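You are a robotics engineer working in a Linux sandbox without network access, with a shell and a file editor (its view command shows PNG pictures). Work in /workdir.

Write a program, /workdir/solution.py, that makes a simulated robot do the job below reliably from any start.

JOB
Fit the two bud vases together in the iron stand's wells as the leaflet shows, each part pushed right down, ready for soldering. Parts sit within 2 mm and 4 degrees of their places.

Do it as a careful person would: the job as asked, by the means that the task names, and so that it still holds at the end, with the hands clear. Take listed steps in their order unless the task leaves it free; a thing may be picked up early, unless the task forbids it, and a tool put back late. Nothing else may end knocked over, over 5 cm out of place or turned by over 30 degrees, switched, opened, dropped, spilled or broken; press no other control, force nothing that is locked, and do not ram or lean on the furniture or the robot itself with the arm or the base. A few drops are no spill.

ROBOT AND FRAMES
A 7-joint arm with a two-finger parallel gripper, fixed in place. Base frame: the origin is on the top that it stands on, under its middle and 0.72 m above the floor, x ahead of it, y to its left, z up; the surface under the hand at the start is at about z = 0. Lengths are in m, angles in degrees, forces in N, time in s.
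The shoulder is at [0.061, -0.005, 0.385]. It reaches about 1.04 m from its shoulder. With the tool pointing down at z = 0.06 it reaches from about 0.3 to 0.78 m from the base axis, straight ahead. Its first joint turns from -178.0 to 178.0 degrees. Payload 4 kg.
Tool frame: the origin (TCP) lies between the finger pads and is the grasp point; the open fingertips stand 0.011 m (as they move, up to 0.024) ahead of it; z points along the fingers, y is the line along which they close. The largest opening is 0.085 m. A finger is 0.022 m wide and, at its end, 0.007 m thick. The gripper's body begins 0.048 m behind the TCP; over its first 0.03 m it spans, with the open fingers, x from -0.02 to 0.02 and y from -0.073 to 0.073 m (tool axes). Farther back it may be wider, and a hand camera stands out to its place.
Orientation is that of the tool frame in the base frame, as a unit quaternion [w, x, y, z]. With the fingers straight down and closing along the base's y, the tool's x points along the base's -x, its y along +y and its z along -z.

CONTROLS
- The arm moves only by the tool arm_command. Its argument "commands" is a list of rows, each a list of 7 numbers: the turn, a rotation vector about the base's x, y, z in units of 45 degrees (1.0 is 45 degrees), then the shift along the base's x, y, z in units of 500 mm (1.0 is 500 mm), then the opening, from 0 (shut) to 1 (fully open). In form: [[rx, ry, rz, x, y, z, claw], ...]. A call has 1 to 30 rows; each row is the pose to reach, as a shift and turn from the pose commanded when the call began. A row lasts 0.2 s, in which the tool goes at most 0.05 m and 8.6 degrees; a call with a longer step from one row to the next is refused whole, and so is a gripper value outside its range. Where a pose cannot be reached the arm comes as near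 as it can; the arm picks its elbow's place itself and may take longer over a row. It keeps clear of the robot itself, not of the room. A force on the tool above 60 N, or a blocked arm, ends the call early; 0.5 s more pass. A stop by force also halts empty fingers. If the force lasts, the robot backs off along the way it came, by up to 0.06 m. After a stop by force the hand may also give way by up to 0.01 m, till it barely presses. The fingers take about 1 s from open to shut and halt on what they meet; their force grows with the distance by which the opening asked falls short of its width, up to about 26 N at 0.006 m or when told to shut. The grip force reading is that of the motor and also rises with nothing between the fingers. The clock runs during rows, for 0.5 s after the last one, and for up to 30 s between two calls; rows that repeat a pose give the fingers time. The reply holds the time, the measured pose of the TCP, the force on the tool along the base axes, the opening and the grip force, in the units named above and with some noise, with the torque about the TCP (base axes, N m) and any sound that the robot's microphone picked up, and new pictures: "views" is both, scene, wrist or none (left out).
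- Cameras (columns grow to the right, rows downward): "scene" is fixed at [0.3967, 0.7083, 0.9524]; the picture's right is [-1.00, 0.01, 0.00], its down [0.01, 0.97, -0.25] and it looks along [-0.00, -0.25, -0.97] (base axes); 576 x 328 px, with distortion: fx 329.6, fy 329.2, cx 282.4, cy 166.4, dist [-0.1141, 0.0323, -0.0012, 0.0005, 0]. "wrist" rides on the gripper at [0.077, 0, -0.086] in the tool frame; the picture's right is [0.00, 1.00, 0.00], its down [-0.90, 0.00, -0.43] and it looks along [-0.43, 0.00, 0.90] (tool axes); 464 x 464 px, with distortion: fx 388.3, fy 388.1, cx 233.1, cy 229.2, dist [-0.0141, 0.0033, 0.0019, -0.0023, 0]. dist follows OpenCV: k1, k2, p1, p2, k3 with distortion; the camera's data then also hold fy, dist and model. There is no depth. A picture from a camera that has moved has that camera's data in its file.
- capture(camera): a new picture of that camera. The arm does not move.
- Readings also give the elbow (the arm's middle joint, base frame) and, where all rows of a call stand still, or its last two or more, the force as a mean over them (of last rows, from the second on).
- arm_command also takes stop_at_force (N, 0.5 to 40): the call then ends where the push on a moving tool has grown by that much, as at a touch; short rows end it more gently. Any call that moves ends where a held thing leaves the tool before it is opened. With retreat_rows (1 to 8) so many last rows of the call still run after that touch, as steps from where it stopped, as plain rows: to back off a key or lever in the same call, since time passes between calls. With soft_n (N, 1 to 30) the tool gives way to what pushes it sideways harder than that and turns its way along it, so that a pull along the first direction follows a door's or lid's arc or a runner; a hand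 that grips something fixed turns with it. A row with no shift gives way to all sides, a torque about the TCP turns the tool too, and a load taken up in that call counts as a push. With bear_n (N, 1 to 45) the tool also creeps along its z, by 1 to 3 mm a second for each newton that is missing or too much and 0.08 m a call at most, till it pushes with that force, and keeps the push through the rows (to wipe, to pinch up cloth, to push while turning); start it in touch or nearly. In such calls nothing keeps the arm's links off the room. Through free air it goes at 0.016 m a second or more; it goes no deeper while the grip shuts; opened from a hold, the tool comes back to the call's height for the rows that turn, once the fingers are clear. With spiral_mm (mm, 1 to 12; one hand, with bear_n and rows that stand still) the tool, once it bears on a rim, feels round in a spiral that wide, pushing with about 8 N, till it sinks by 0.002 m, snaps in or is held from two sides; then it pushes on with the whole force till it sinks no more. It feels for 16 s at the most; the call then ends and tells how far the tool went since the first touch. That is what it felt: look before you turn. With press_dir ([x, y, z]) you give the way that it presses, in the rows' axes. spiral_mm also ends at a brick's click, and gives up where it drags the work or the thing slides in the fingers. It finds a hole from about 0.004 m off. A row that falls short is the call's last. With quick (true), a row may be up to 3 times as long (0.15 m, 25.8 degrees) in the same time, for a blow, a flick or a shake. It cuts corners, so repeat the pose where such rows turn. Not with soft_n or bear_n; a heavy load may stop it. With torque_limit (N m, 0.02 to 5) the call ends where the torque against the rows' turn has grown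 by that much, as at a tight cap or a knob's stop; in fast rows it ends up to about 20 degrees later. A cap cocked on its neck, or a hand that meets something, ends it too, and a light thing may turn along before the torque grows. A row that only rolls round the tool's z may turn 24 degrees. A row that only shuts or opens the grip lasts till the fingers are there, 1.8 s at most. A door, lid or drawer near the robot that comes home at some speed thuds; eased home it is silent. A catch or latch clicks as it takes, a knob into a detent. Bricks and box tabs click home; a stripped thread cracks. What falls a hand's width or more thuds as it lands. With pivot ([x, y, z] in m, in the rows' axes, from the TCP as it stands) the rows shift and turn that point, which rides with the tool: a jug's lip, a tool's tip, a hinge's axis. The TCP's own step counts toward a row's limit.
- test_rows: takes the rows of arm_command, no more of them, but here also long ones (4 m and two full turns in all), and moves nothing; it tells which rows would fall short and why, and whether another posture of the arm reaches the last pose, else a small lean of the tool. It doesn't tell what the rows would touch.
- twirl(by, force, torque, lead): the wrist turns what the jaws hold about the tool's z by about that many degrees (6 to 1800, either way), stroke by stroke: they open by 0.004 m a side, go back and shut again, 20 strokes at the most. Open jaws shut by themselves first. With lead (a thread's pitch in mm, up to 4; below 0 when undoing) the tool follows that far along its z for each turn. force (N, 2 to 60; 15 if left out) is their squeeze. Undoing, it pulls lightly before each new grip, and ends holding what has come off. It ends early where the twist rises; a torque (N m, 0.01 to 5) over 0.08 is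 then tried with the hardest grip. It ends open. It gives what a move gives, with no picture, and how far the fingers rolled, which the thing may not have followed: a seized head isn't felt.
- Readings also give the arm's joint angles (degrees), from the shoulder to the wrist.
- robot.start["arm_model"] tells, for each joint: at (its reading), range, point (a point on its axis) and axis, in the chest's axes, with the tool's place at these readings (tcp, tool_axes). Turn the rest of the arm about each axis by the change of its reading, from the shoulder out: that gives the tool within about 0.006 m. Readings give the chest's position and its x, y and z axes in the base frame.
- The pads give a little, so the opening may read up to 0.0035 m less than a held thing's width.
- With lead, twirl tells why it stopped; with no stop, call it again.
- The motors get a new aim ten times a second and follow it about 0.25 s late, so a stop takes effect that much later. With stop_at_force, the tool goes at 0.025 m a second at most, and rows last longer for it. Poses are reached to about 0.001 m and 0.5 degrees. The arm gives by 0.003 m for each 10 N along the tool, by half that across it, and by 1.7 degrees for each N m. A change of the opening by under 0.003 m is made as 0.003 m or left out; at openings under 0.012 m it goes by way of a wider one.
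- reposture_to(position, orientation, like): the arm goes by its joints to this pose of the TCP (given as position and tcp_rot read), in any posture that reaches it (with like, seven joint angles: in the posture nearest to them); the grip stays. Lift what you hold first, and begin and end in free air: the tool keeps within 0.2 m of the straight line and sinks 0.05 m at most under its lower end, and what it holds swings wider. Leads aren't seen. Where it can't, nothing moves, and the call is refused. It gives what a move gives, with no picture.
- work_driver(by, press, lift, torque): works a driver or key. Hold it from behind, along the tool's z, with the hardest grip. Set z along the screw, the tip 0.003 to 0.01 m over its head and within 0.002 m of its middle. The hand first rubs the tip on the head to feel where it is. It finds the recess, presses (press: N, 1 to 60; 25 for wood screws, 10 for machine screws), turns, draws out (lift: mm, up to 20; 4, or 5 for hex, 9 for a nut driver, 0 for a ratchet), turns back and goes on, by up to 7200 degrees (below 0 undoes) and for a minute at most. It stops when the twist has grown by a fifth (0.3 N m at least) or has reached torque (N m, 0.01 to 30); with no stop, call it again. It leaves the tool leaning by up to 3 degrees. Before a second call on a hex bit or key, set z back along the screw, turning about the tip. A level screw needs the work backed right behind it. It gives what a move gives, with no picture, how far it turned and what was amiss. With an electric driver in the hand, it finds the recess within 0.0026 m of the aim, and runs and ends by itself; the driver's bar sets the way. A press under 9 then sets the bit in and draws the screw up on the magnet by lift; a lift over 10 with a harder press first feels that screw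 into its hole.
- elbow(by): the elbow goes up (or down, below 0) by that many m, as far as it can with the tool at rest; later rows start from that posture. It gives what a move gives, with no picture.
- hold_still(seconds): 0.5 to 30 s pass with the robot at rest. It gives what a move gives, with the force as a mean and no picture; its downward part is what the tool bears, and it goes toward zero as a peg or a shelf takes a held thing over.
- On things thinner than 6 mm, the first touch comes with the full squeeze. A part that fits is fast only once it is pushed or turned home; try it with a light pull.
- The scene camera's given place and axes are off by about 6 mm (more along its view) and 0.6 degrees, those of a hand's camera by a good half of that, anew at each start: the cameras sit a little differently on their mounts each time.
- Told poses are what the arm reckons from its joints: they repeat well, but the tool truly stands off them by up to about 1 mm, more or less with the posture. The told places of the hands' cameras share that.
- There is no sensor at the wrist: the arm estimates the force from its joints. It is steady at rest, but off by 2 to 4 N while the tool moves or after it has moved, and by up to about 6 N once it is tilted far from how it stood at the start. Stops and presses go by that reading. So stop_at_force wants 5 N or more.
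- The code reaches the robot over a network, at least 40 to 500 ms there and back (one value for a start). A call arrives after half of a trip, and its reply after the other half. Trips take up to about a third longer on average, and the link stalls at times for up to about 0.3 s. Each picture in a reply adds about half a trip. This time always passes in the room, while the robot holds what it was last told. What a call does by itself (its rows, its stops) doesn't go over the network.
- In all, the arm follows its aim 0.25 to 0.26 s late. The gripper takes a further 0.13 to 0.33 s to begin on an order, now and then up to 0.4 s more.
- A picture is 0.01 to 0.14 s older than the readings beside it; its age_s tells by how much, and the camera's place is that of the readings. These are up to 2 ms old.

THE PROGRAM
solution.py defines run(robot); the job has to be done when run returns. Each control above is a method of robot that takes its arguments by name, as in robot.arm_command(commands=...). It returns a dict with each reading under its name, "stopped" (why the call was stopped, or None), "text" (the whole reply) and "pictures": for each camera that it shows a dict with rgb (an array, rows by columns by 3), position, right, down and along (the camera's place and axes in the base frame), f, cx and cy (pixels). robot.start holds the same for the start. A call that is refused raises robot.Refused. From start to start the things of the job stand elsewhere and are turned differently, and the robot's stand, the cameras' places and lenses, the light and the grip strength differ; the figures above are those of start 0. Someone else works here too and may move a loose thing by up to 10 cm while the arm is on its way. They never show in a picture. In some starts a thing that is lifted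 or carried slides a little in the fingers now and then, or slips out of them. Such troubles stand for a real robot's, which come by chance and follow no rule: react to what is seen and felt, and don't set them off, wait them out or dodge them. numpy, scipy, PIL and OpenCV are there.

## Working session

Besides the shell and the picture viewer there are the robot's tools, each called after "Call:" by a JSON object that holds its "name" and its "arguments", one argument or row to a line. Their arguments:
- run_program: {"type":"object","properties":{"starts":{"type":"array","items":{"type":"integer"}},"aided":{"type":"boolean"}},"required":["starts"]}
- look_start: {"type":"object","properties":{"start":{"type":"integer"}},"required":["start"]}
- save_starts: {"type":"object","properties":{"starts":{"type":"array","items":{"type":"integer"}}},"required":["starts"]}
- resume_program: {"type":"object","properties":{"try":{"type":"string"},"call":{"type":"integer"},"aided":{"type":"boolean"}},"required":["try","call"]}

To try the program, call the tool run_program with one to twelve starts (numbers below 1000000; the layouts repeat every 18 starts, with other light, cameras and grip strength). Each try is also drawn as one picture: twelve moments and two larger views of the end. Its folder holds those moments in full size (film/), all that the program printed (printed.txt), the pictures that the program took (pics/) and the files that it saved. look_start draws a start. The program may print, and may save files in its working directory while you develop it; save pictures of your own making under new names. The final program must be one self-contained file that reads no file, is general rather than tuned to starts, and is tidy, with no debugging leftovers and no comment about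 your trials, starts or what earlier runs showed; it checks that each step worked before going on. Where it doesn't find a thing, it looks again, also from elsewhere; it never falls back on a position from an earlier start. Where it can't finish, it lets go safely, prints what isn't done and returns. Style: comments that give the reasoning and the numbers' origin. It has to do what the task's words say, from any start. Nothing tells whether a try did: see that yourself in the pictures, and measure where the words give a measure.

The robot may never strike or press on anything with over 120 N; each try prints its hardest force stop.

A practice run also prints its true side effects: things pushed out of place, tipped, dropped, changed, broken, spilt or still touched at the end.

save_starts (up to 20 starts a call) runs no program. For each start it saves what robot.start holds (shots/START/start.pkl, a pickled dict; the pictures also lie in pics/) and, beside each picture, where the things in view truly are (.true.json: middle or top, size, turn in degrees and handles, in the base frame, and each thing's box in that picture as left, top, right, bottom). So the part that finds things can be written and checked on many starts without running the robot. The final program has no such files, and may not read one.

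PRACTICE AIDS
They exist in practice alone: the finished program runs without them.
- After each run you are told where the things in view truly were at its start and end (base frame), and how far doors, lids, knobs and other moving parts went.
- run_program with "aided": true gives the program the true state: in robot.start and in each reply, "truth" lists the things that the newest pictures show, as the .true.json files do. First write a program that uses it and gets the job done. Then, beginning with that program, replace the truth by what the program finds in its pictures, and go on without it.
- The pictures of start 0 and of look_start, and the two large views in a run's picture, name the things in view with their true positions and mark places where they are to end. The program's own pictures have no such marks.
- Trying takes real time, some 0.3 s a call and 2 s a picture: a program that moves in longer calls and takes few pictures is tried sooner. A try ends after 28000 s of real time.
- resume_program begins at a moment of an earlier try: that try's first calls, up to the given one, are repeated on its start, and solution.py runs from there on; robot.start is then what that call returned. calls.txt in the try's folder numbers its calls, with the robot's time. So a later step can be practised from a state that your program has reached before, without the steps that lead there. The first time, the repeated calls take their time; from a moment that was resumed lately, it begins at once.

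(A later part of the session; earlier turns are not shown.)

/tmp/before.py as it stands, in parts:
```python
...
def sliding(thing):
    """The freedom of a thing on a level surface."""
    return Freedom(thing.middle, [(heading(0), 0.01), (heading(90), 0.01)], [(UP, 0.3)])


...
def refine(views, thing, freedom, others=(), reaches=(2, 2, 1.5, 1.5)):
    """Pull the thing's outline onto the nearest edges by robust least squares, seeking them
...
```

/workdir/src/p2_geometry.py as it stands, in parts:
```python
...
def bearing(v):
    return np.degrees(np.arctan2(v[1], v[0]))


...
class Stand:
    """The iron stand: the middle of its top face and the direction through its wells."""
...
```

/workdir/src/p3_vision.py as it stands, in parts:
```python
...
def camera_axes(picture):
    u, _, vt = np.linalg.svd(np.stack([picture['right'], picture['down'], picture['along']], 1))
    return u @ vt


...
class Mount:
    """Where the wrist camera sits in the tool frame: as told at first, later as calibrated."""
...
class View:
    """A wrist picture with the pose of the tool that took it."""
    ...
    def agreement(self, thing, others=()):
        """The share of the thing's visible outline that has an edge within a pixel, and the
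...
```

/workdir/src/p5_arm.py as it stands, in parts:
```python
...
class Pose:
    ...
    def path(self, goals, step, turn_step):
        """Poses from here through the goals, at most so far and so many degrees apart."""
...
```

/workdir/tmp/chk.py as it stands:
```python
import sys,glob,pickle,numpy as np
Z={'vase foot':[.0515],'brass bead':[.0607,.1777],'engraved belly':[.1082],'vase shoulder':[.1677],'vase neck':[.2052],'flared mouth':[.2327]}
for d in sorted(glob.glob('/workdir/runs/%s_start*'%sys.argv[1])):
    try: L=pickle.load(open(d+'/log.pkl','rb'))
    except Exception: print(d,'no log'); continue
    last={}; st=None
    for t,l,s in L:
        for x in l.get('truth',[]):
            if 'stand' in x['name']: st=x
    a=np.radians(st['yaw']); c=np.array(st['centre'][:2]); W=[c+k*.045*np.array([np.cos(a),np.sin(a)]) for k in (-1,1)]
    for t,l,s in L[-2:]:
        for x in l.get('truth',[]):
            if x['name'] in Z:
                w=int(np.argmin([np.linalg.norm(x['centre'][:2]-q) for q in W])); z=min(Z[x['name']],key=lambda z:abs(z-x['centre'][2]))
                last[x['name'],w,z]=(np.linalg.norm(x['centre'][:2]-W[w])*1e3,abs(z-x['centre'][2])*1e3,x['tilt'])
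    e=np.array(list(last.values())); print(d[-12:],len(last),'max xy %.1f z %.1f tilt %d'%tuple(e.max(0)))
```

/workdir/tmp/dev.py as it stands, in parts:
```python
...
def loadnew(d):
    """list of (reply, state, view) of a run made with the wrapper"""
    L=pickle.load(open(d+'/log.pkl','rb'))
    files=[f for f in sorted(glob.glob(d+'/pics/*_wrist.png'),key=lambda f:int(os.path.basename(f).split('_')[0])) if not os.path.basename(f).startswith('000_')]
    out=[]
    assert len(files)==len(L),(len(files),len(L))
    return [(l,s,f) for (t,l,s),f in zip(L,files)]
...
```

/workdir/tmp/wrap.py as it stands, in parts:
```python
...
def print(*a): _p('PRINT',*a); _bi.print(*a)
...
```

```bash
cd /workdir && cp old/solution_final2.py solution.py && d=$(ls -d runs/*_start209 | tail -1) && echo $d && grep -E "calibrate|PRINT|done|stock|aim" $d/dbg.txt | cut -c1-210
```

```text
runs/024_start209
  31.6 #13 calibrate [335.4 455.9  34. ] 135.03 [0.73, 0.71, 0.81, 0.64, 0.67, 0.66] [[0.336, 0.456, 0.023]]
  46.0 #20 stock False 50s bea 0.72 [183  73  17] | mou 0.70 [-47  89  26] | mou 0.64 [255  99  26] | foo 0.62 [72 84 36] | bea 0.61 [-115  -54   17] | bea 0.60 [-115    5   17] | foo 0.58 [-151   74   36] | be
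 102.4 #31 stock True 1s mou 0.71 [-47  89  26] | mou 0.68 [255  99  26] | bea 0.64 [183  73  17] | foo 0.61 [72 84 36] | bea 0.61 [-208  -10   17] | foo 0.61 [-151   74   36] | sho 0.60 [ 30 -84  36] | bea 0.5
 130.8 #49   aim -1 [0. 0. 0.] seat z 28.0 yaw 90 tilt -0.0 roll 0.1
 151.3 #62   done foot -1 est off [ 0.  -0.1] like 0.57 ('true off', array([-0.3, -0.1]), 'z', 0.028, 'tilt', 0) [0.6 0.1]
 178.1 #80   aim 1 [0. 0. 0.] seat z 28.0 yaw -90 tilt 0.0 roll -0.1
 198.4 #93   done foot 1 est off [0.1 0.1] like 0.60 ('true off', array([1.4, 0.3]), 'z', 0.028, 'tilt', 0) [0.6 0.1]
 226.3 #112   aim -1 [0. 0. 0.] seat z 55.7 yaw 90 tilt 0.0 roll -0.3
 247.1 #125   done bead -1 est off [ 0.1 -0.3] like 0.63 ('true off', array([-0.3, -0.1]), 'z', 0.056, 'tilt', 0) [0.6 0.1]
 273.6 #143   aim 1 [0. 0. 0.] seat z 55.7 yaw -90 tilt 0.0 roll -0.4
 294.6 #156   done bead 1 est off [-0.2  0.1] like 0.68 ('true off', array([0.4, 0.3]), 'z', 0.056, 'tilt', 0) [0.6 0.1]
 322.8 #175   aim -1 [0. 0. 0.] seat z 65.7 yaw 90 tilt -0.3 roll 0.0
 344.0 #188   done belly -1 est off [ 0.  -0.1] like 0.60 ('true off', array([-0.3, -0.1]), 'z', 0.066, 'tilt', 0) [0.6 0.1]
 372.9 #207   aim 1 [0. 0. 0.] seat z 65.7 yaw -90 tilt 0.1 roll -0.1
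 396.3 #220   done belly 1 est off [-0.1 -0.1] like 0.62 ('true off', array([0.4, 0.3]), 'z', 0.066, 'tilt', 0) [0.6 0.1]
 425.1 #239   aim -1 [0. 0. 0.] seat z 143.7 yaw 90 tilt 0.0 roll 0.0
 444.3 #252   done shoulder -1 est off [-0.1 -0.1] like 0.53 ('true off', array([-0.3, -0.1]), 'z', 0.144, 'tilt', 0) [0.6 0.1]
 471.9 #271   aim 1 [0. 0. 0.] seat z 143.7 yaw -90 tilt -0.1 roll 0.2
 493.2 #284   done shoulder 1 est off [0.1 0. ] like 0.67 ('true off', array([1.4, 0.3]), 'z', 0.144, 'tilt', 0) [0.6 0.1]
 523.0 #303   aim -1 [0. 0. 0.] seat z 172.7 yaw 90 tilt 0.4 roll -0.2
 543.1 #316   done bead -1 est off [ 0.4 -0.3] like 0.56 ('true off', array([ 0.7, -0.1]), 'z', 0.173, 'tilt', 0) [0.6 0.1]
 573.0 #335   aim 1 [0. 0. 0.] seat z 172.7 yaw -90 tilt 0.1 roll 0.1
 593.4 #348   done bead 1 est off [-0.2  0.2] like 0.59 ('true off', array([0.4, 0.3]), 'z', 0.173, 'tilt', 0) [0.6 0.1]
 622.5 #367   aim -1 [0. 0. 0.] seat z 182.7 yaw 90 tilt 0.0 roll -0.4
 642.1 #380   done neck -1 est off [ 0.2 -0.2] like 0.55 ('true off', array([ 0.7, -0.1]), 'z', 0.183, 'tilt', 0) [0.6 0.1]
 671.4 #399   aim 1 [0. 0. 0.] seat z 182.7 yaw -90 tilt -0.0 roll 0.1
 690.9 #412   done neck 1 est off [0.2 0.1] like 0.66 ('true off', array([1.4, 0.3]), 'z', 0.183, 'tilt', 0) [0.6 0.1]
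 719.3 #430   aim -1 [0. 0. 0.] seat z 218.7 yaw 90 tilt -0.2 roll -0.0
 738.7 #443   done mouth -1 est off [ 0.1 -0.3] like 0.54 ('true off', array([-0.3, -0.1]), 'z', 0.219, 'tilt', 0) [0.6 0.1]
 769.9 #462   aim 1 [0. 0. 0.] seat z 218.7 yaw -90 tilt -9.9 roll 0.2
 789.7 #475   done mouth 1 est off [0.1 0.1] like 0.69 ('true off', array([1.4, 0.3]), 'z', 0.219, 'tilt', 0) [0.6 0.1]
 798.6 #478   done mouth -1 est off [ 0.2 -0.4] like 0.58 ('true off', array([-0.3, -0.1]), 'z', 0.219, 'tilt', 0) [0.6 0.1]
 807.4 #481   done mouth 1 est off [0.1 0.1] like 0.68 ('true off', array([1.4, 0.3]), 'z', 0.219, 'tilt', 0) [0.6 0.1]
 812.0 #482 PRINT Both vases are fitted.
```

```bash
cd /workdir && cat runs/023_start209/pics/005_wrist.json | head -c 900; echo; cat > tmp/s1.py <<'E'
exec(open('/workdir/tmp/dev.py').read())
d='/workdir/runs/023_start209'
ref=loadnew('/workdir/runs/024_start209'); m=Mount(ref[0][0]); told=(m.told_place.copy(),m.told_axes.copy()); m.place,m.axes=ref[-1][1]['mount']
st=Stand(*ref[-1][1]['stand'])
files=[f for f in sorted(glob.glob(d+'/pics/*_wrist.png'),key=lambda f:int(os.path.basename(f).split('_')[0]))][1:]
def view(f):
    J=json.load(open(f[:-4]+'.json')); P={k:(np.array(v) if isinstance(v,list) else v) for k,v in J.items()}; P['rgb']=cv2.imread(f)[:,:,::-1].copy()
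    tool=camera_axes(P)@told[1].T
    return View(dict(pictures=dict(wrist=P),position=P['position']-tool@told[0],width=.085),m)
if __name__=='__main__':
  for i,f in enumerate(files):
    v=view(f)
    if v.tcp[2]>.28 and v.agreement(st)[1]>.8:
        s=refine([v],st,sliding(st),(),(4,3,2,1.5,1.5)); print(i,os.path.basename(f),v.tcp,(s.middle-st.middle)[:2]*1e3,'%.2f'%(bearing(s.axis)-bearing(st.axis)),'agree %.2f -> %.2f'%(v.agreement(st)[0],v.agreement(s)[0]))
E
python3 tmp/s1.py
```

```text
0 004_wrist.png [0.376 0.484 0.33 ] [-0.223  0.82 ] 0.03 agree 0.62 -> 0.73
1 006_wrist.png [0.454 0.395 0.3  ] [-0.109  1.071] -0.03 agree 0.47 -> 0.72
2 009_wrist.png [0.269 0.578 0.3  ] [-0.14   0.716] 0.04 agree 0.69 -> 0.80
6 022_wrist.png [0.477 0.371 0.3  ] [-0.432  0.755] 0.02 agree 0.58 -> 0.76
7 024_wrist.png [0.363 0.484 0.3  ] [-0.219  0.911] 0.07 agree 0.55 -> 0.74
8 027_wrist.png [0.25  0.597 0.3  ] [-0.093  0.961] 0.13 agree 0.61 -> 0.80
9 030_wrist.png [0.199 0.613 0.3  ] [-0.649  1.23 ] 0.15 agree 0.52 -> 0.69
10 034_wrist.png [0.349 0.461 0.3  ] [-0.263  0.499] -0.07 agree 0.65 -> 0.73
11 038_wrist.png [0.34  0.472 0.3  ] [-0.197  1.153] 0.02 agree 0.44 -> 0.64
12 042_wrist.png [0.49  0.319 0.3  ] [-0.112  0.35 ] -0.02 agree 0.73 -> 0.75
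14 047_wrist.png [0.515 0.493 0.3  ] [-0.611  0.755] 0.02 agree 0.61 -> 0.76
15 050_wrist.png [0.36  0.598 0.3  ] [-0.133  0.966] 0.06 agree 0.64 -> 0.76
68 275_wrist.png [0.363 0.484 0.3  ] [0.671 0.89 ] -0.73 agree 0.36 -> 0.49
69 277_wrist.png [0.25  0.597 0.299] [0.741 1.259] -0.66 agree 0.34 -> 0.54
109 442_wrist.png [0.368 0.426 0.297] [ 1.397 -1.761] 1.14 agree 0.26 -> 0.34
117 475_wrist.png [0.302 0.487 0.297] [ 0.286 -0.083] -1.10 agree 0.30 -> 0.38
125 507_wrist.png [0.367 0.425 0.317] [ 1.473 -1.316] 0.34 agree 0.24 -> 0.36
130 527_wrist.png [0.276 0.515 0.327] [ 1.017 -0.373] -0.52 agree 0.28 -> 0.30
131 530_wrist.png [0.301 0.49  0.282] [0.422 0.506] -0.25 agree 0.30 -> 0.33
133 540_wrist.png [0.303 0.488 0.316] [0.324 0.415] -0.96 agree 0.28 -> 0.33
134 544_wrist.png [0.367 0.426 0.316] [ 2.056 -0.81 ] 0.31 agree 0.24 -> 0.32
135 547_wrist.png [0.302 0.488 0.317] [0.367 0.677] -0.22 agree 0.31 -> 0.36cat: runs/023_start209/pics/005_wrist.json: No such file or directory
```

```bash
cd /workdir && md5sum solution.py old/solution_final2.py && wc -l solution.py && python3 -m py_compile solution.py && grep -nE "open\(|pickle|np\.load|imread|imwrite|truth|\.save\(" solution.py; ls; ls tries 2>/dev/null | tail -30
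```

```text
747c627eb766fea81520a146a53e000a  solution.py
747c627eb766fea81520a146a53e000a  old/solution_final2.py
1543 solution.py
__pycache__
old
pics
runs
shots
solution.py
src
start0
tmp
```

```bash
cd /workdir && cat src/p7*.py
```

```text
# ---------------------------------------------------------------- the job

SURVEY_HEIGHT = 0.30    # the fingers then pass over finished vases and the leaflet
SEATED = 4 * MM         # a part that has caught on a rim stays 6 mm or more above its seat
EMPTY = 6 * MM          # shut fingers hold nothing below this; the thinnest spigot is twice as wide
PATIENCE = 9            # setbacks in a row before giving up

# Along the board, turn and height of the hand: with the stand at both sides of the picture, and
# close up with the hand turned as it is for fitting.
CALIBRATION_VIEWS = ((-0.13, 0, SURVEY_HEIGHT), (0.13, 0, SURVEY_HEIGHT),
                     (0.02, -90, 0.17), (0, 0, 0.17), (-0.02, 90, 0.17))


class Fitter:
    def __init__(self, robot):
        self.robot, self.arm = robot, Arm(robot)
        self.bench = None
        self.held = None            # the part in the fingers, in the tool frame
        self.surveyed = False       # whether nothing has been handled since the last survey
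        self.suspect = None         # the vase whose top part may not be where it should

    # ------------------------------------------------ getting about

    def body(self, opening):
        """The hand and what it holds, as points in the tool frame. A part that is held crosswise
        may swing down about the line between the pads."""
        if not self.held:
            return np.vstack([hand_points(opening), hand_points(self.arm.opening)])
        outside, width = self.held.outside, self.arm.reply['width']
        pivot = np.array([0, 0, fingertip(width)])
        swings = (0,) if self.held.lean > 150 else np.linspace(-1.5, 1.5, 7)
        return np.vstack([hand_points(round(width, 3))]
                         + [pivot + (outside - pivot) @ turn([0, swing, 0]) for swing in swings])

    def travel(self, goal, opening=FULL_OPENING):
        """Go straight up, across above everything, and down toward the goal as far as the air
        is free. An empty hand takes the given opening on the way."""
        arm, relief, body = self.arm, Relief(self.bench), self.body(opening)
        poses = [arm.pose] + arm.pose.path(arm.pose.route(goal), 0.02, 6)
        needed = np.array([max(relief.clear_height(pose, body), pose.place[2]) for pose in poses])
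        # Be up at each height 25 mm before it is needed, and stay there as long after.
        places = np.array([pose.place[:2] for pose in poses])
        apart = np.linalg.norm(places[:, None] - places, axis=-1)
        heights = (needed - 2 * np.maximum(apart - 0.025, 0)).max(1)
        if arm.pose.place[2] < heights[0] - 5 * MM:
            arm.go(arm.pose.at_height(heights[0]), step=0.025)
        if not self.held:
            arm.opening = opening
        arm.go(*map(Pose.at_height, poses[1:], heights[1:]), goal.at_height(needed[-1]))

    def first_in_reach(self, options, pose_of):
        """The first option whose pose the arm can come down to, or None."""
        return next((option for option in options[:30] if self.arm.reaches(pose_of(option))), None)

    def look_from(self, pose, opening=FULL_OPENING):
        """Take the empty hand there, or as near as it reaches, and take a picture."""
        self.travel(pose.drawn_in(), opening)
        if self.arm.contorted:
            self.travel(Pose(self.bench.middle, self.bench.outward).at_height(0.42))
            self.arm.untangle()
            self.travel(pose.drawn_in(), opening)
        return self.arm.look()

    def look_at(self, place, turn_by, height):
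        """A picture of a place with the open hand out of the way, from a side given by the turn."""
        yaw = self.bench.outward + turn_by
        # The camera looks back toward the fingers, so a high hand has to stand farther out.
        out = 0.3 * (height - 0.17) * heading(yaw)
        return self.look_from(Pose(place + out, yaw).at_height(height))

    # ------------------------------------------------ finding things

    def find_bench(self):
        """Find the stand roughly in the scene picture, then exactly with the wrist camera."""
        picture, ruled_out = self.robot.start['pictures']['scene'], []
        for _ in range(4):
            middle, direction = find_board(picture, ruled_out)
            self.bench = Bench(Stand(np.append(middle[:2], STAND_TOP), direction))
            view = self.look_at(middle, 0, SURVEY_HEIGHT + 0.03)
            stand = find_stand(view, self.bench.stand, 0.06)
            if view.agreement(stand)[0] > PLAUSIBLE:
                self.bench = Bench(stand)
                views = [view] + [self.look_at(self.bench.to_base([u, 0, 0]), by, height)
                                  for u, by, height in CALIBRATION_VIEWS]
                stand = calibrate(views, self.bench.stand)
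                if np.mean([view.agreement(stand)[0] for view in views]) > PLAUSIBLE:
                    self.bench = Bench(stand)
                    return
            ruled_out.append(middle)
            picture = self.robot.capture(camera='scene')['pictures']['scene']
        self.bench = None
        raise Setback('the stand was not found')

    def survey(self, least_rounds):
        """Find all the loose parts: from above the board first, and as long as any is missing,
        from other sides and over the table round it."""
        bench, views = self.bench, []
        rounds = ([(-0.16, 0, 0), (0, 0, 0), (0.16, 0, 0)],         # along, outward, turn
                  [(0.17, 0, 70), (0.03, 0, -70), (-0.03, 0, 70), (-0.17, 0, -70)],
                  [(-0.28, 0.06, -30), (-0.1, 0.13, 0), (0.1, 0.13, 0), (0.28, 0.06, 30)])
        for done, stations in enumerate(rounds, 1):
            new = [self.look_at(bench.to_base([u, v, 0]), turn_by, SURVEY_HEIGHT)
                   for u, v, turn_by in stations]
            if not views:
                self.check_stand(new)
            views += new
            if take_stock(bench, views, new) and done >= least_rounds:
                break
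        self.surveyed = True

    def check_stand(self, views):
        """If the stand has been moved, find it again; the vases go with it."""
        bench, old, view = self.bench, self.bench.stand, views[1]
        found = find_stand(view, old, 0.12)         # things may be moved by up to 0.1 m
        if view.agreement(found)[0] > view.agreement(old)[0] + 0.15:
            bench.stand = new = refine(views, found, sliding(found))
            rotation = new.frame.T @ old.frame
            shift = new.middle - rotation @ old.middle
            for vase in bench.vases.values():
                vase[:] = [part.moved(rotation, shift) for part in vase]

    def confirm(self, part, view):
        """Find a loose part in a fresh picture, and bring its pose up to date. If it is hidden
        from there, the fingers will have to tell."""
        bench, others = self.bench, self.bench.others(part)
        if view.hides(part, others):
            return part
        seen = locate([view], part, others)
        if likeness([view], seen, others) < PLAUSIBLE:
            bench.refuted.append(part)
            raise Setback(f'a {part.kind.name} is not where it was')
        bench.loose[bench.loose.index(part)] = seen
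        return seen

    def check_neighbours(self, view, part):
        """A part that has gone from its place may now be in the hand's way."""
        for other in self.bench.loose:
            rest = self.bench.others(other)
            if other is not part and view.agreement(other, rest)[1] > 0.8:
                if likeness([view], locate([view], other, rest, 4 * MM), rest) < PLAUSIBLE - 0.05:
                    raise Setback(f'a {other.kind.name} has been moved')

    def inspect(self, side):
        """See that a vase's top part is in its place, if need be from several sides. If it is
        not, it counts as a loose part again."""
        vase, well = self.bench.vases[side], self.bench.stand.well(side)
        others = self.bench.others(vase[-1])
        for turn_by in (-90 * side, 0, 90 * side):
            pose = Pose(well, self.bench.outward + turn_by).at_height(vase[-1].top + 0.07)
            view = self.look_from(pose)
            seen = locate([view], vase[-1], others, 3 * MM)
            # 2 mm as the job allows, and 1.5 mm for what one picture may be off.
            if likeness([view], seen, others) > PLAUSIBLE \
                    and np.linalg.norm((seen.base - well)[:2]) < 3.5 * MM:
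                vase[-1] = replace(seen, base=(seen.base + vase[-1].base) / 2)
                return
        raise Setback(f'a {vase.pop().kind.name} is not in its place')

    # ------------------------------------------------ handling parts

    def plan_grip(self, part):
        return self.first_in_reach(grips(self.bench, part), lambda grip: grip.pose(part))

    def choose(self, kind):
        """The part to take next, and its grip. Of that kind it is the one nearest the wells, while
        the vases are still low. The bellies leave the hand no room within 70 mm of a well, so that
        is cleared first. And if the hand can get at none, it takes a part that lies in the way."""
        def nearby(places, limit, parts):
            apart = {part: min((np.linalg.norm((part.middle - place)[:2]) for place in places),
                               default=np.inf) for part in parts}
            return [part for part in sorted(apart, key=apart.get) if apart[part] < limit]

        wells, loose = [self.bench.stand.well(side) for side in SIDES], self.bench.loose
        wanted = nearby(wells, np.inf, [part for part in loose if part.kind is kind])
        others = [part for part in loose if part.kind is not kind]
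        cramped = nearby(wells, 0.07, others) if kind is BELLY else []
        for part in cramped + wanted + nearby([part.middle for part in wanted], 0.1, others):
            grip = self.plan_grip(part)
            if grip:
                return part, grip
        self.bench.refuted.clear()                  # it may have been ruled out wrongly
        raise Setback(f'no {kind.name} was found that the hand can get at')

    def take(self, kind):
        """Get a part of that kind into the fingers, held so that it can be fitted."""
        part, grip = self.choose(kind)
        try:
            grip = self.pick(part, grip)
        except Setback:
            self.bench.failures.append(grip.pose(part))
            raise
        if part.kind is not kind or grip.height != kind.grip:
            raise Setback(f'a {part.kind.name} has to be put down elsewhere first')

    def pick(self, part, grip):
        """Take a loose part, looking at it again at each stage of the way down, since it may be
        moved meanwhile. Returns the grip that was used."""
        arm, bench, kind = self.arm, self.bench, part.kind
        above = Pose(part.middle, grip.angles[0]).at_height(part.top + 0.09)
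        view = self.look_from(above, grip.opening)
        part = self.confirm(part, view)
        if not self.surveyed:
            self.check_neighbours(view, part)
        self.surveyed = False
        grip = self.plan_grip(part) or grip
        self.travel(grip.pose(part), grip.opening)
        for rises in ((0.045,), (0.03, 0)):
            if any(arm.feel(grip.pose(part).shifted(rise * UP)) for rise in rises):
                raise Setback(f'the hand met something on its way down to a {kind.name}')
            part = self.confirm(part, arm.look())
        arm.feel(grip.pose(part))

        # The pads give by up to 3.5 mm.
        if abs(arm.set_fingers(0) - grip.width + MM) > 4 * MM:
            arm.set_fingers(grip.opening)
            bench.refuted.append(part)
            raise Setback(f'the fingers did not close on a {kind.name}')
        bench.loose.remove(part)
        view = arm.look()
        if not view.hides(part, bench.others()):
            part = locate([view], part, bench.others(), 3 * MM)
        self.hold(view, part)
        arm.go(arm.pose.shifted(0.02 * UP), step=0.01)
        return grip

    def hold(self, view, part):
        self.held = part.moved(view.tool.T, -view.tool.T @ view.tcp)

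    def follow(self):
        """See how the part sits in the fingers now; returns it in the base frame, and the view."""
        view = self.arm.look()
        if view.width < EMPTY:
            raise Setback(f'a {self.held.kind.name} slipped out of the fingers')
        part = follow_in_hand(view, self.held.moved(view.tool, view.tcp))
        self.hold(view, part)
        return part, view

    def bring(self, side):
        """Bring the held part upright over a vase, a little aside so that the camera sees past it.
        Returns the yaw and the opening to fit it with, and where to aim its base."""
        for _ in range(3):
            seating = self.first_in_reach(seatings(self.bench, self.held, side), lambda s: s[0])
            if not seating:
                raise Setback(f'a {self.held.kind.name} cannot be fitted as it is held')
            pose, opening = seating
            rise = self.bench.summit(side) + 0.06 - self.bench.seat(side)[2]
            self.travel(pose.shifted(rise * UP - 0.035 * heading(pose.yaw)))
            part, view = self.follow()
            if part.lean < 10:
                return pose.yaw, opening, self.aim(view, part, side)
        raise Setback(f'a {part.kind.name} swings in the fingers')

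    def aim(self, view, part, side):
        """Each joint has about a millimetre of play, which would add up if each part were centred
        on the last. So aim at the well's axis, as far as the play on the joint below allows."""
        bench, seat = self.bench, self.bench.seat(side)
        spigots = [below for below in bench.vases[side] if below.kind is not BEAD]
        thing = spigots[-1] if spigots else bench.stand
        others = bench.others(thing) + [part]
        seen = refine([view], thing, sliding(thing), others, (4, 3, 2, 1.5))
        agreed, in_sight = view.agreement(seen, others)
        if in_sight < 0.3:
            seen = thing
        elif agreed < PLAUSIBLE - 0.05:
            self.suspect = side
            raise Setback('the vase is not as it was left')
        joint = (seen.base + thing.base) / 2 if spigots else (seen.well(side) + seat) / 2
        off = (joint - seat) * [1, 1, 0]
        return seat + off * (1 - 0.8 * MM / max(np.linalg.norm(off), 0.8 * MM))

    def fit(self, side):
        """Put the held part on a vase, push it right down and let go."""
        arm, kind = self.arm, self.held.kind
        yaw, opening, seat = self.bring(side)
        hover = np.append(seat[:2], self.bench.summit(side) + 0.015)
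        arm.go(erecting(self.held, hover, yaw).at_height(arm.pose.place[2]))

        def gap():
            return arm.measured().carry(self.held.base)[2] - seat[2]

        # Line up by eye 15 mm over the joint, then go down until it touches. If it has caught on a
        # rim, feel for the way in. Failing that, lift it and try again with a firmer push.
        for force in (10, 14, 18):
            for _ in range(3):
                arm.feel(erecting(self.held, hover, yaw))
                part, _ = self.follow()
                if part.lean < 2.5 and np.linalg.norm(part.base - hover) < 4 * MM:
                    break
            lined_up = arm.pose.shifted(hover - part.base)
            arm.feel(lined_up.shifted(-0.011 * UP))
            arm.feel(lined_up.shifted(seat - hover - 5 * MM * UP), force=6, step=1.5 * MM)
            if gap() > SEATED:
                arm.spiral(force)
            if gap() < SEATED:
                # The arm is a spring of 2 N a millimetre: this pushes with 8 N more, then eases.
                touching = arm.pose
                arm.run(touching.path([touching.shifted(-4 * MM * UP)], 2 * MM, 7))
                arm.run(arm.pose.path([touching], 2 * MM, 7))
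                part, _ = self.follow()             # in case only the fingers went down
                if abs(part.base[2] - seat[2]) < SEATED:
                    self.let_go(opening)
                    self.bench.vases[side].append(Part(kind, seat, UP))
                    self.inspect(side)
                    return
        self.suspect = side
        raise Setback(f'a {kind.name} would not go down')

    def let_go(self, opening):
        self.held = None
        if self.arm.set_fingers(opening) < opening - 4 * MM:
            self.arm.set_fingers(opening)
        self.arm.go(self.arm.pose.shifted(0.04 * UP), step=0.015)

    def set_down(self):
        """Put the held part down on the board, to be taken afresh."""
        arm = self.arm
        opening = min(arm.reply['width'] + 0.015, FULL_OPENING)
        hand = open_hand(opening, arm.reply['width'])
        pose = self.first_in_reach(lay_downs(self.bench, self.held, hand), lambda pose: pose)
        if not pose:
            raise Setback('there is no free spot to put a part down')
        self.travel(pose)
        arm.feel(pose.shifted(-3 * MM * UP), force=6, step=3 * MM)
        self.let_go(opening)

    def free_hand(self):
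        if self.held and self.arm.set_fingers(0) > EMPTY:
            self.follow()
            self.set_down()
        self.held = None

    def withdraw(self):
        place = self.bench.to_base([0, 0.1, SURVEY_HEIGHT + 0.03])
        self.travel(Pose(place, self.bench.outward))

    # ------------------------------------------------ the whole

    def recover(self, setbacks):
        """Free the hand and find out how things stand; more thoroughly after more setbacks."""
        self.free_hand()
        if not self.bench:
            self.find_bench()
        self.survey(least_rounds=setbacks)
        side, self.suspect = self.suspect, None
        if side and self.bench.vases[side]:
            self.inspect(side)

    def build(self):
        """Work through the leaflet's steps. After a setback, look round and go on from there."""
        setbacks, progress, settled = Counter(), 0, False
        while True:
            try:
                if not settled:
                    self.recover(setbacks[progress])
                    settled = True
                vases = self.bench.vases
                side = min(SIDES, key=lambda side: len(vases[side]))
                if len(vases[side]) == len(STEPS):
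                    for side in SIDES:
                        self.inspect(side)
                    return
                self.take(STEPS[len(vases[side])])
                self.fit(side)
            except Setback as setback:
                print(f'Setback: {setback}.')
                settled, progress = False, len(self.bench.built) if self.bench else 0
                setbacks[progress] += 1
                if setbacks[progress] > PATIENCE:
                    return

    def finish(self):
        """Take the empty hand clear, and tell what is not done."""
        if not self.bench:
            print('Not done: the stand was not found, and no part was touched.')
            return
        for step in (self.free_hand, self.withdraw):
            for _ in range(3):
                try:
                    step()
                    break
                except Setback as setback:
                    print(f'Setback: {setback}.')
        left = ', '.join(f'{n} x {kind.name}' for kind, n in self.bench.left_to_fit().items())
        print(f'Not done: still to be fitted are {left}.' if left else 'Both vases are fitted.')


def run(robot):
    fitter = Fitter(robot)
    fitter.build()
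    fitter.finish()
```

```bash
cd /workdir && ls runs | tail -25; for r in 022 023; do python3 tmp/chk.py $r; done 2>&1 | head -120
```

```text
021_start36
021_start37
021_start38
021_start40
021_start41
021_start44
022_start200
022_start201
022_start202
022_start203
022_start204
022_start205
022_start206
022_start207
022_start208
023_start209
023_start210
023_start211
023_start212
023_start213
023_start214
023_start215
023_start216
023_start217
024_start209
/workdir/runs/022_start200 no log
/workdir/runs/022_start201 no log
/workdir/runs/022_start202 no log
/workdir/runs/022_start203 no log
/workdir/runs/022_start204 no log
/workdir/runs/022_start205 no log
/workdir/runs/022_start206 no log
/workdir/runs/022_start207 no log
/workdir/runs/022_start208 no log
/workdir/runs/023_start209 no log
/workdir/runs/023_start210 no log
/workdir/runs/023_start211 no log
/workdir/runs/023_start212 no log
/workdir/runs/023_start213 no log
/workdir/runs/023_start214 no log
/workdir/runs/023_start215 no log
/workdir/runs/023_start216 no log
/workdir/runs/023_start217 no log
```

```bash
cd /workdir && for d in runs/022_* runs/023_*; do echo "== $d"; cat $d/printed.txt | head -20; done 2>&1 | head -150
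```

```text
== runs/022_start200
Setback: the arm stopped in row 7: the held thing left the tool; the commanded pose is now the measured one.
Both vases are fitted.
== runs/022_start201
Setback: a belly is not where it was.
Both vases are fitted.
== runs/022_start202
Setback: the arm stopped in row 4: the held thing left the tool; the commanded pose is now the measured one.
Both vases are fitted.
== runs/022_start203
Setback: a neck has to be put down elsewhere first.
Both vases are fitted.
== runs/022_start204
Setback: the arm stopped in row 12: the held thing left the tool; the commanded pose is now the measured one.
Both vases are fitted.
== runs/022_start205
Both vases are fitted.
== runs/022_start206
Setback: a neck has to be put down elsewhere first.
Both vases are fitted.
== runs/022_start207
Setback: a mouth is not where it was.
Both vases are fitted.
== runs/022_start208
Setback: the arm stopped in row 1: the held thing left the tool; the commanded pose is now the measured one.
Both vases are fitted.
== runs/023_start209
Setback: a shoulder is not where it was.
Both vases are fitted.
== runs/023_start210
Both vases are fitted.
== runs/023_start211
Both vases are fitted.
== runs/023_start212
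Both vases are fitted.
== runs/023_start213
Setback: a bead is not where it was.
Both vases are fitted.
== runs/023_start214
Setback: a shoulder is not where it was.
Both vases are fitted.
== runs/023_start215
Both vases are fitted.
== runs/023_start216
Setback: the arm stopped in row 21: the held thing left the tool; the commanded pose is now the measured one.
Both vases are fitted.
== runs/023_start217
Both vases are fitted.
```

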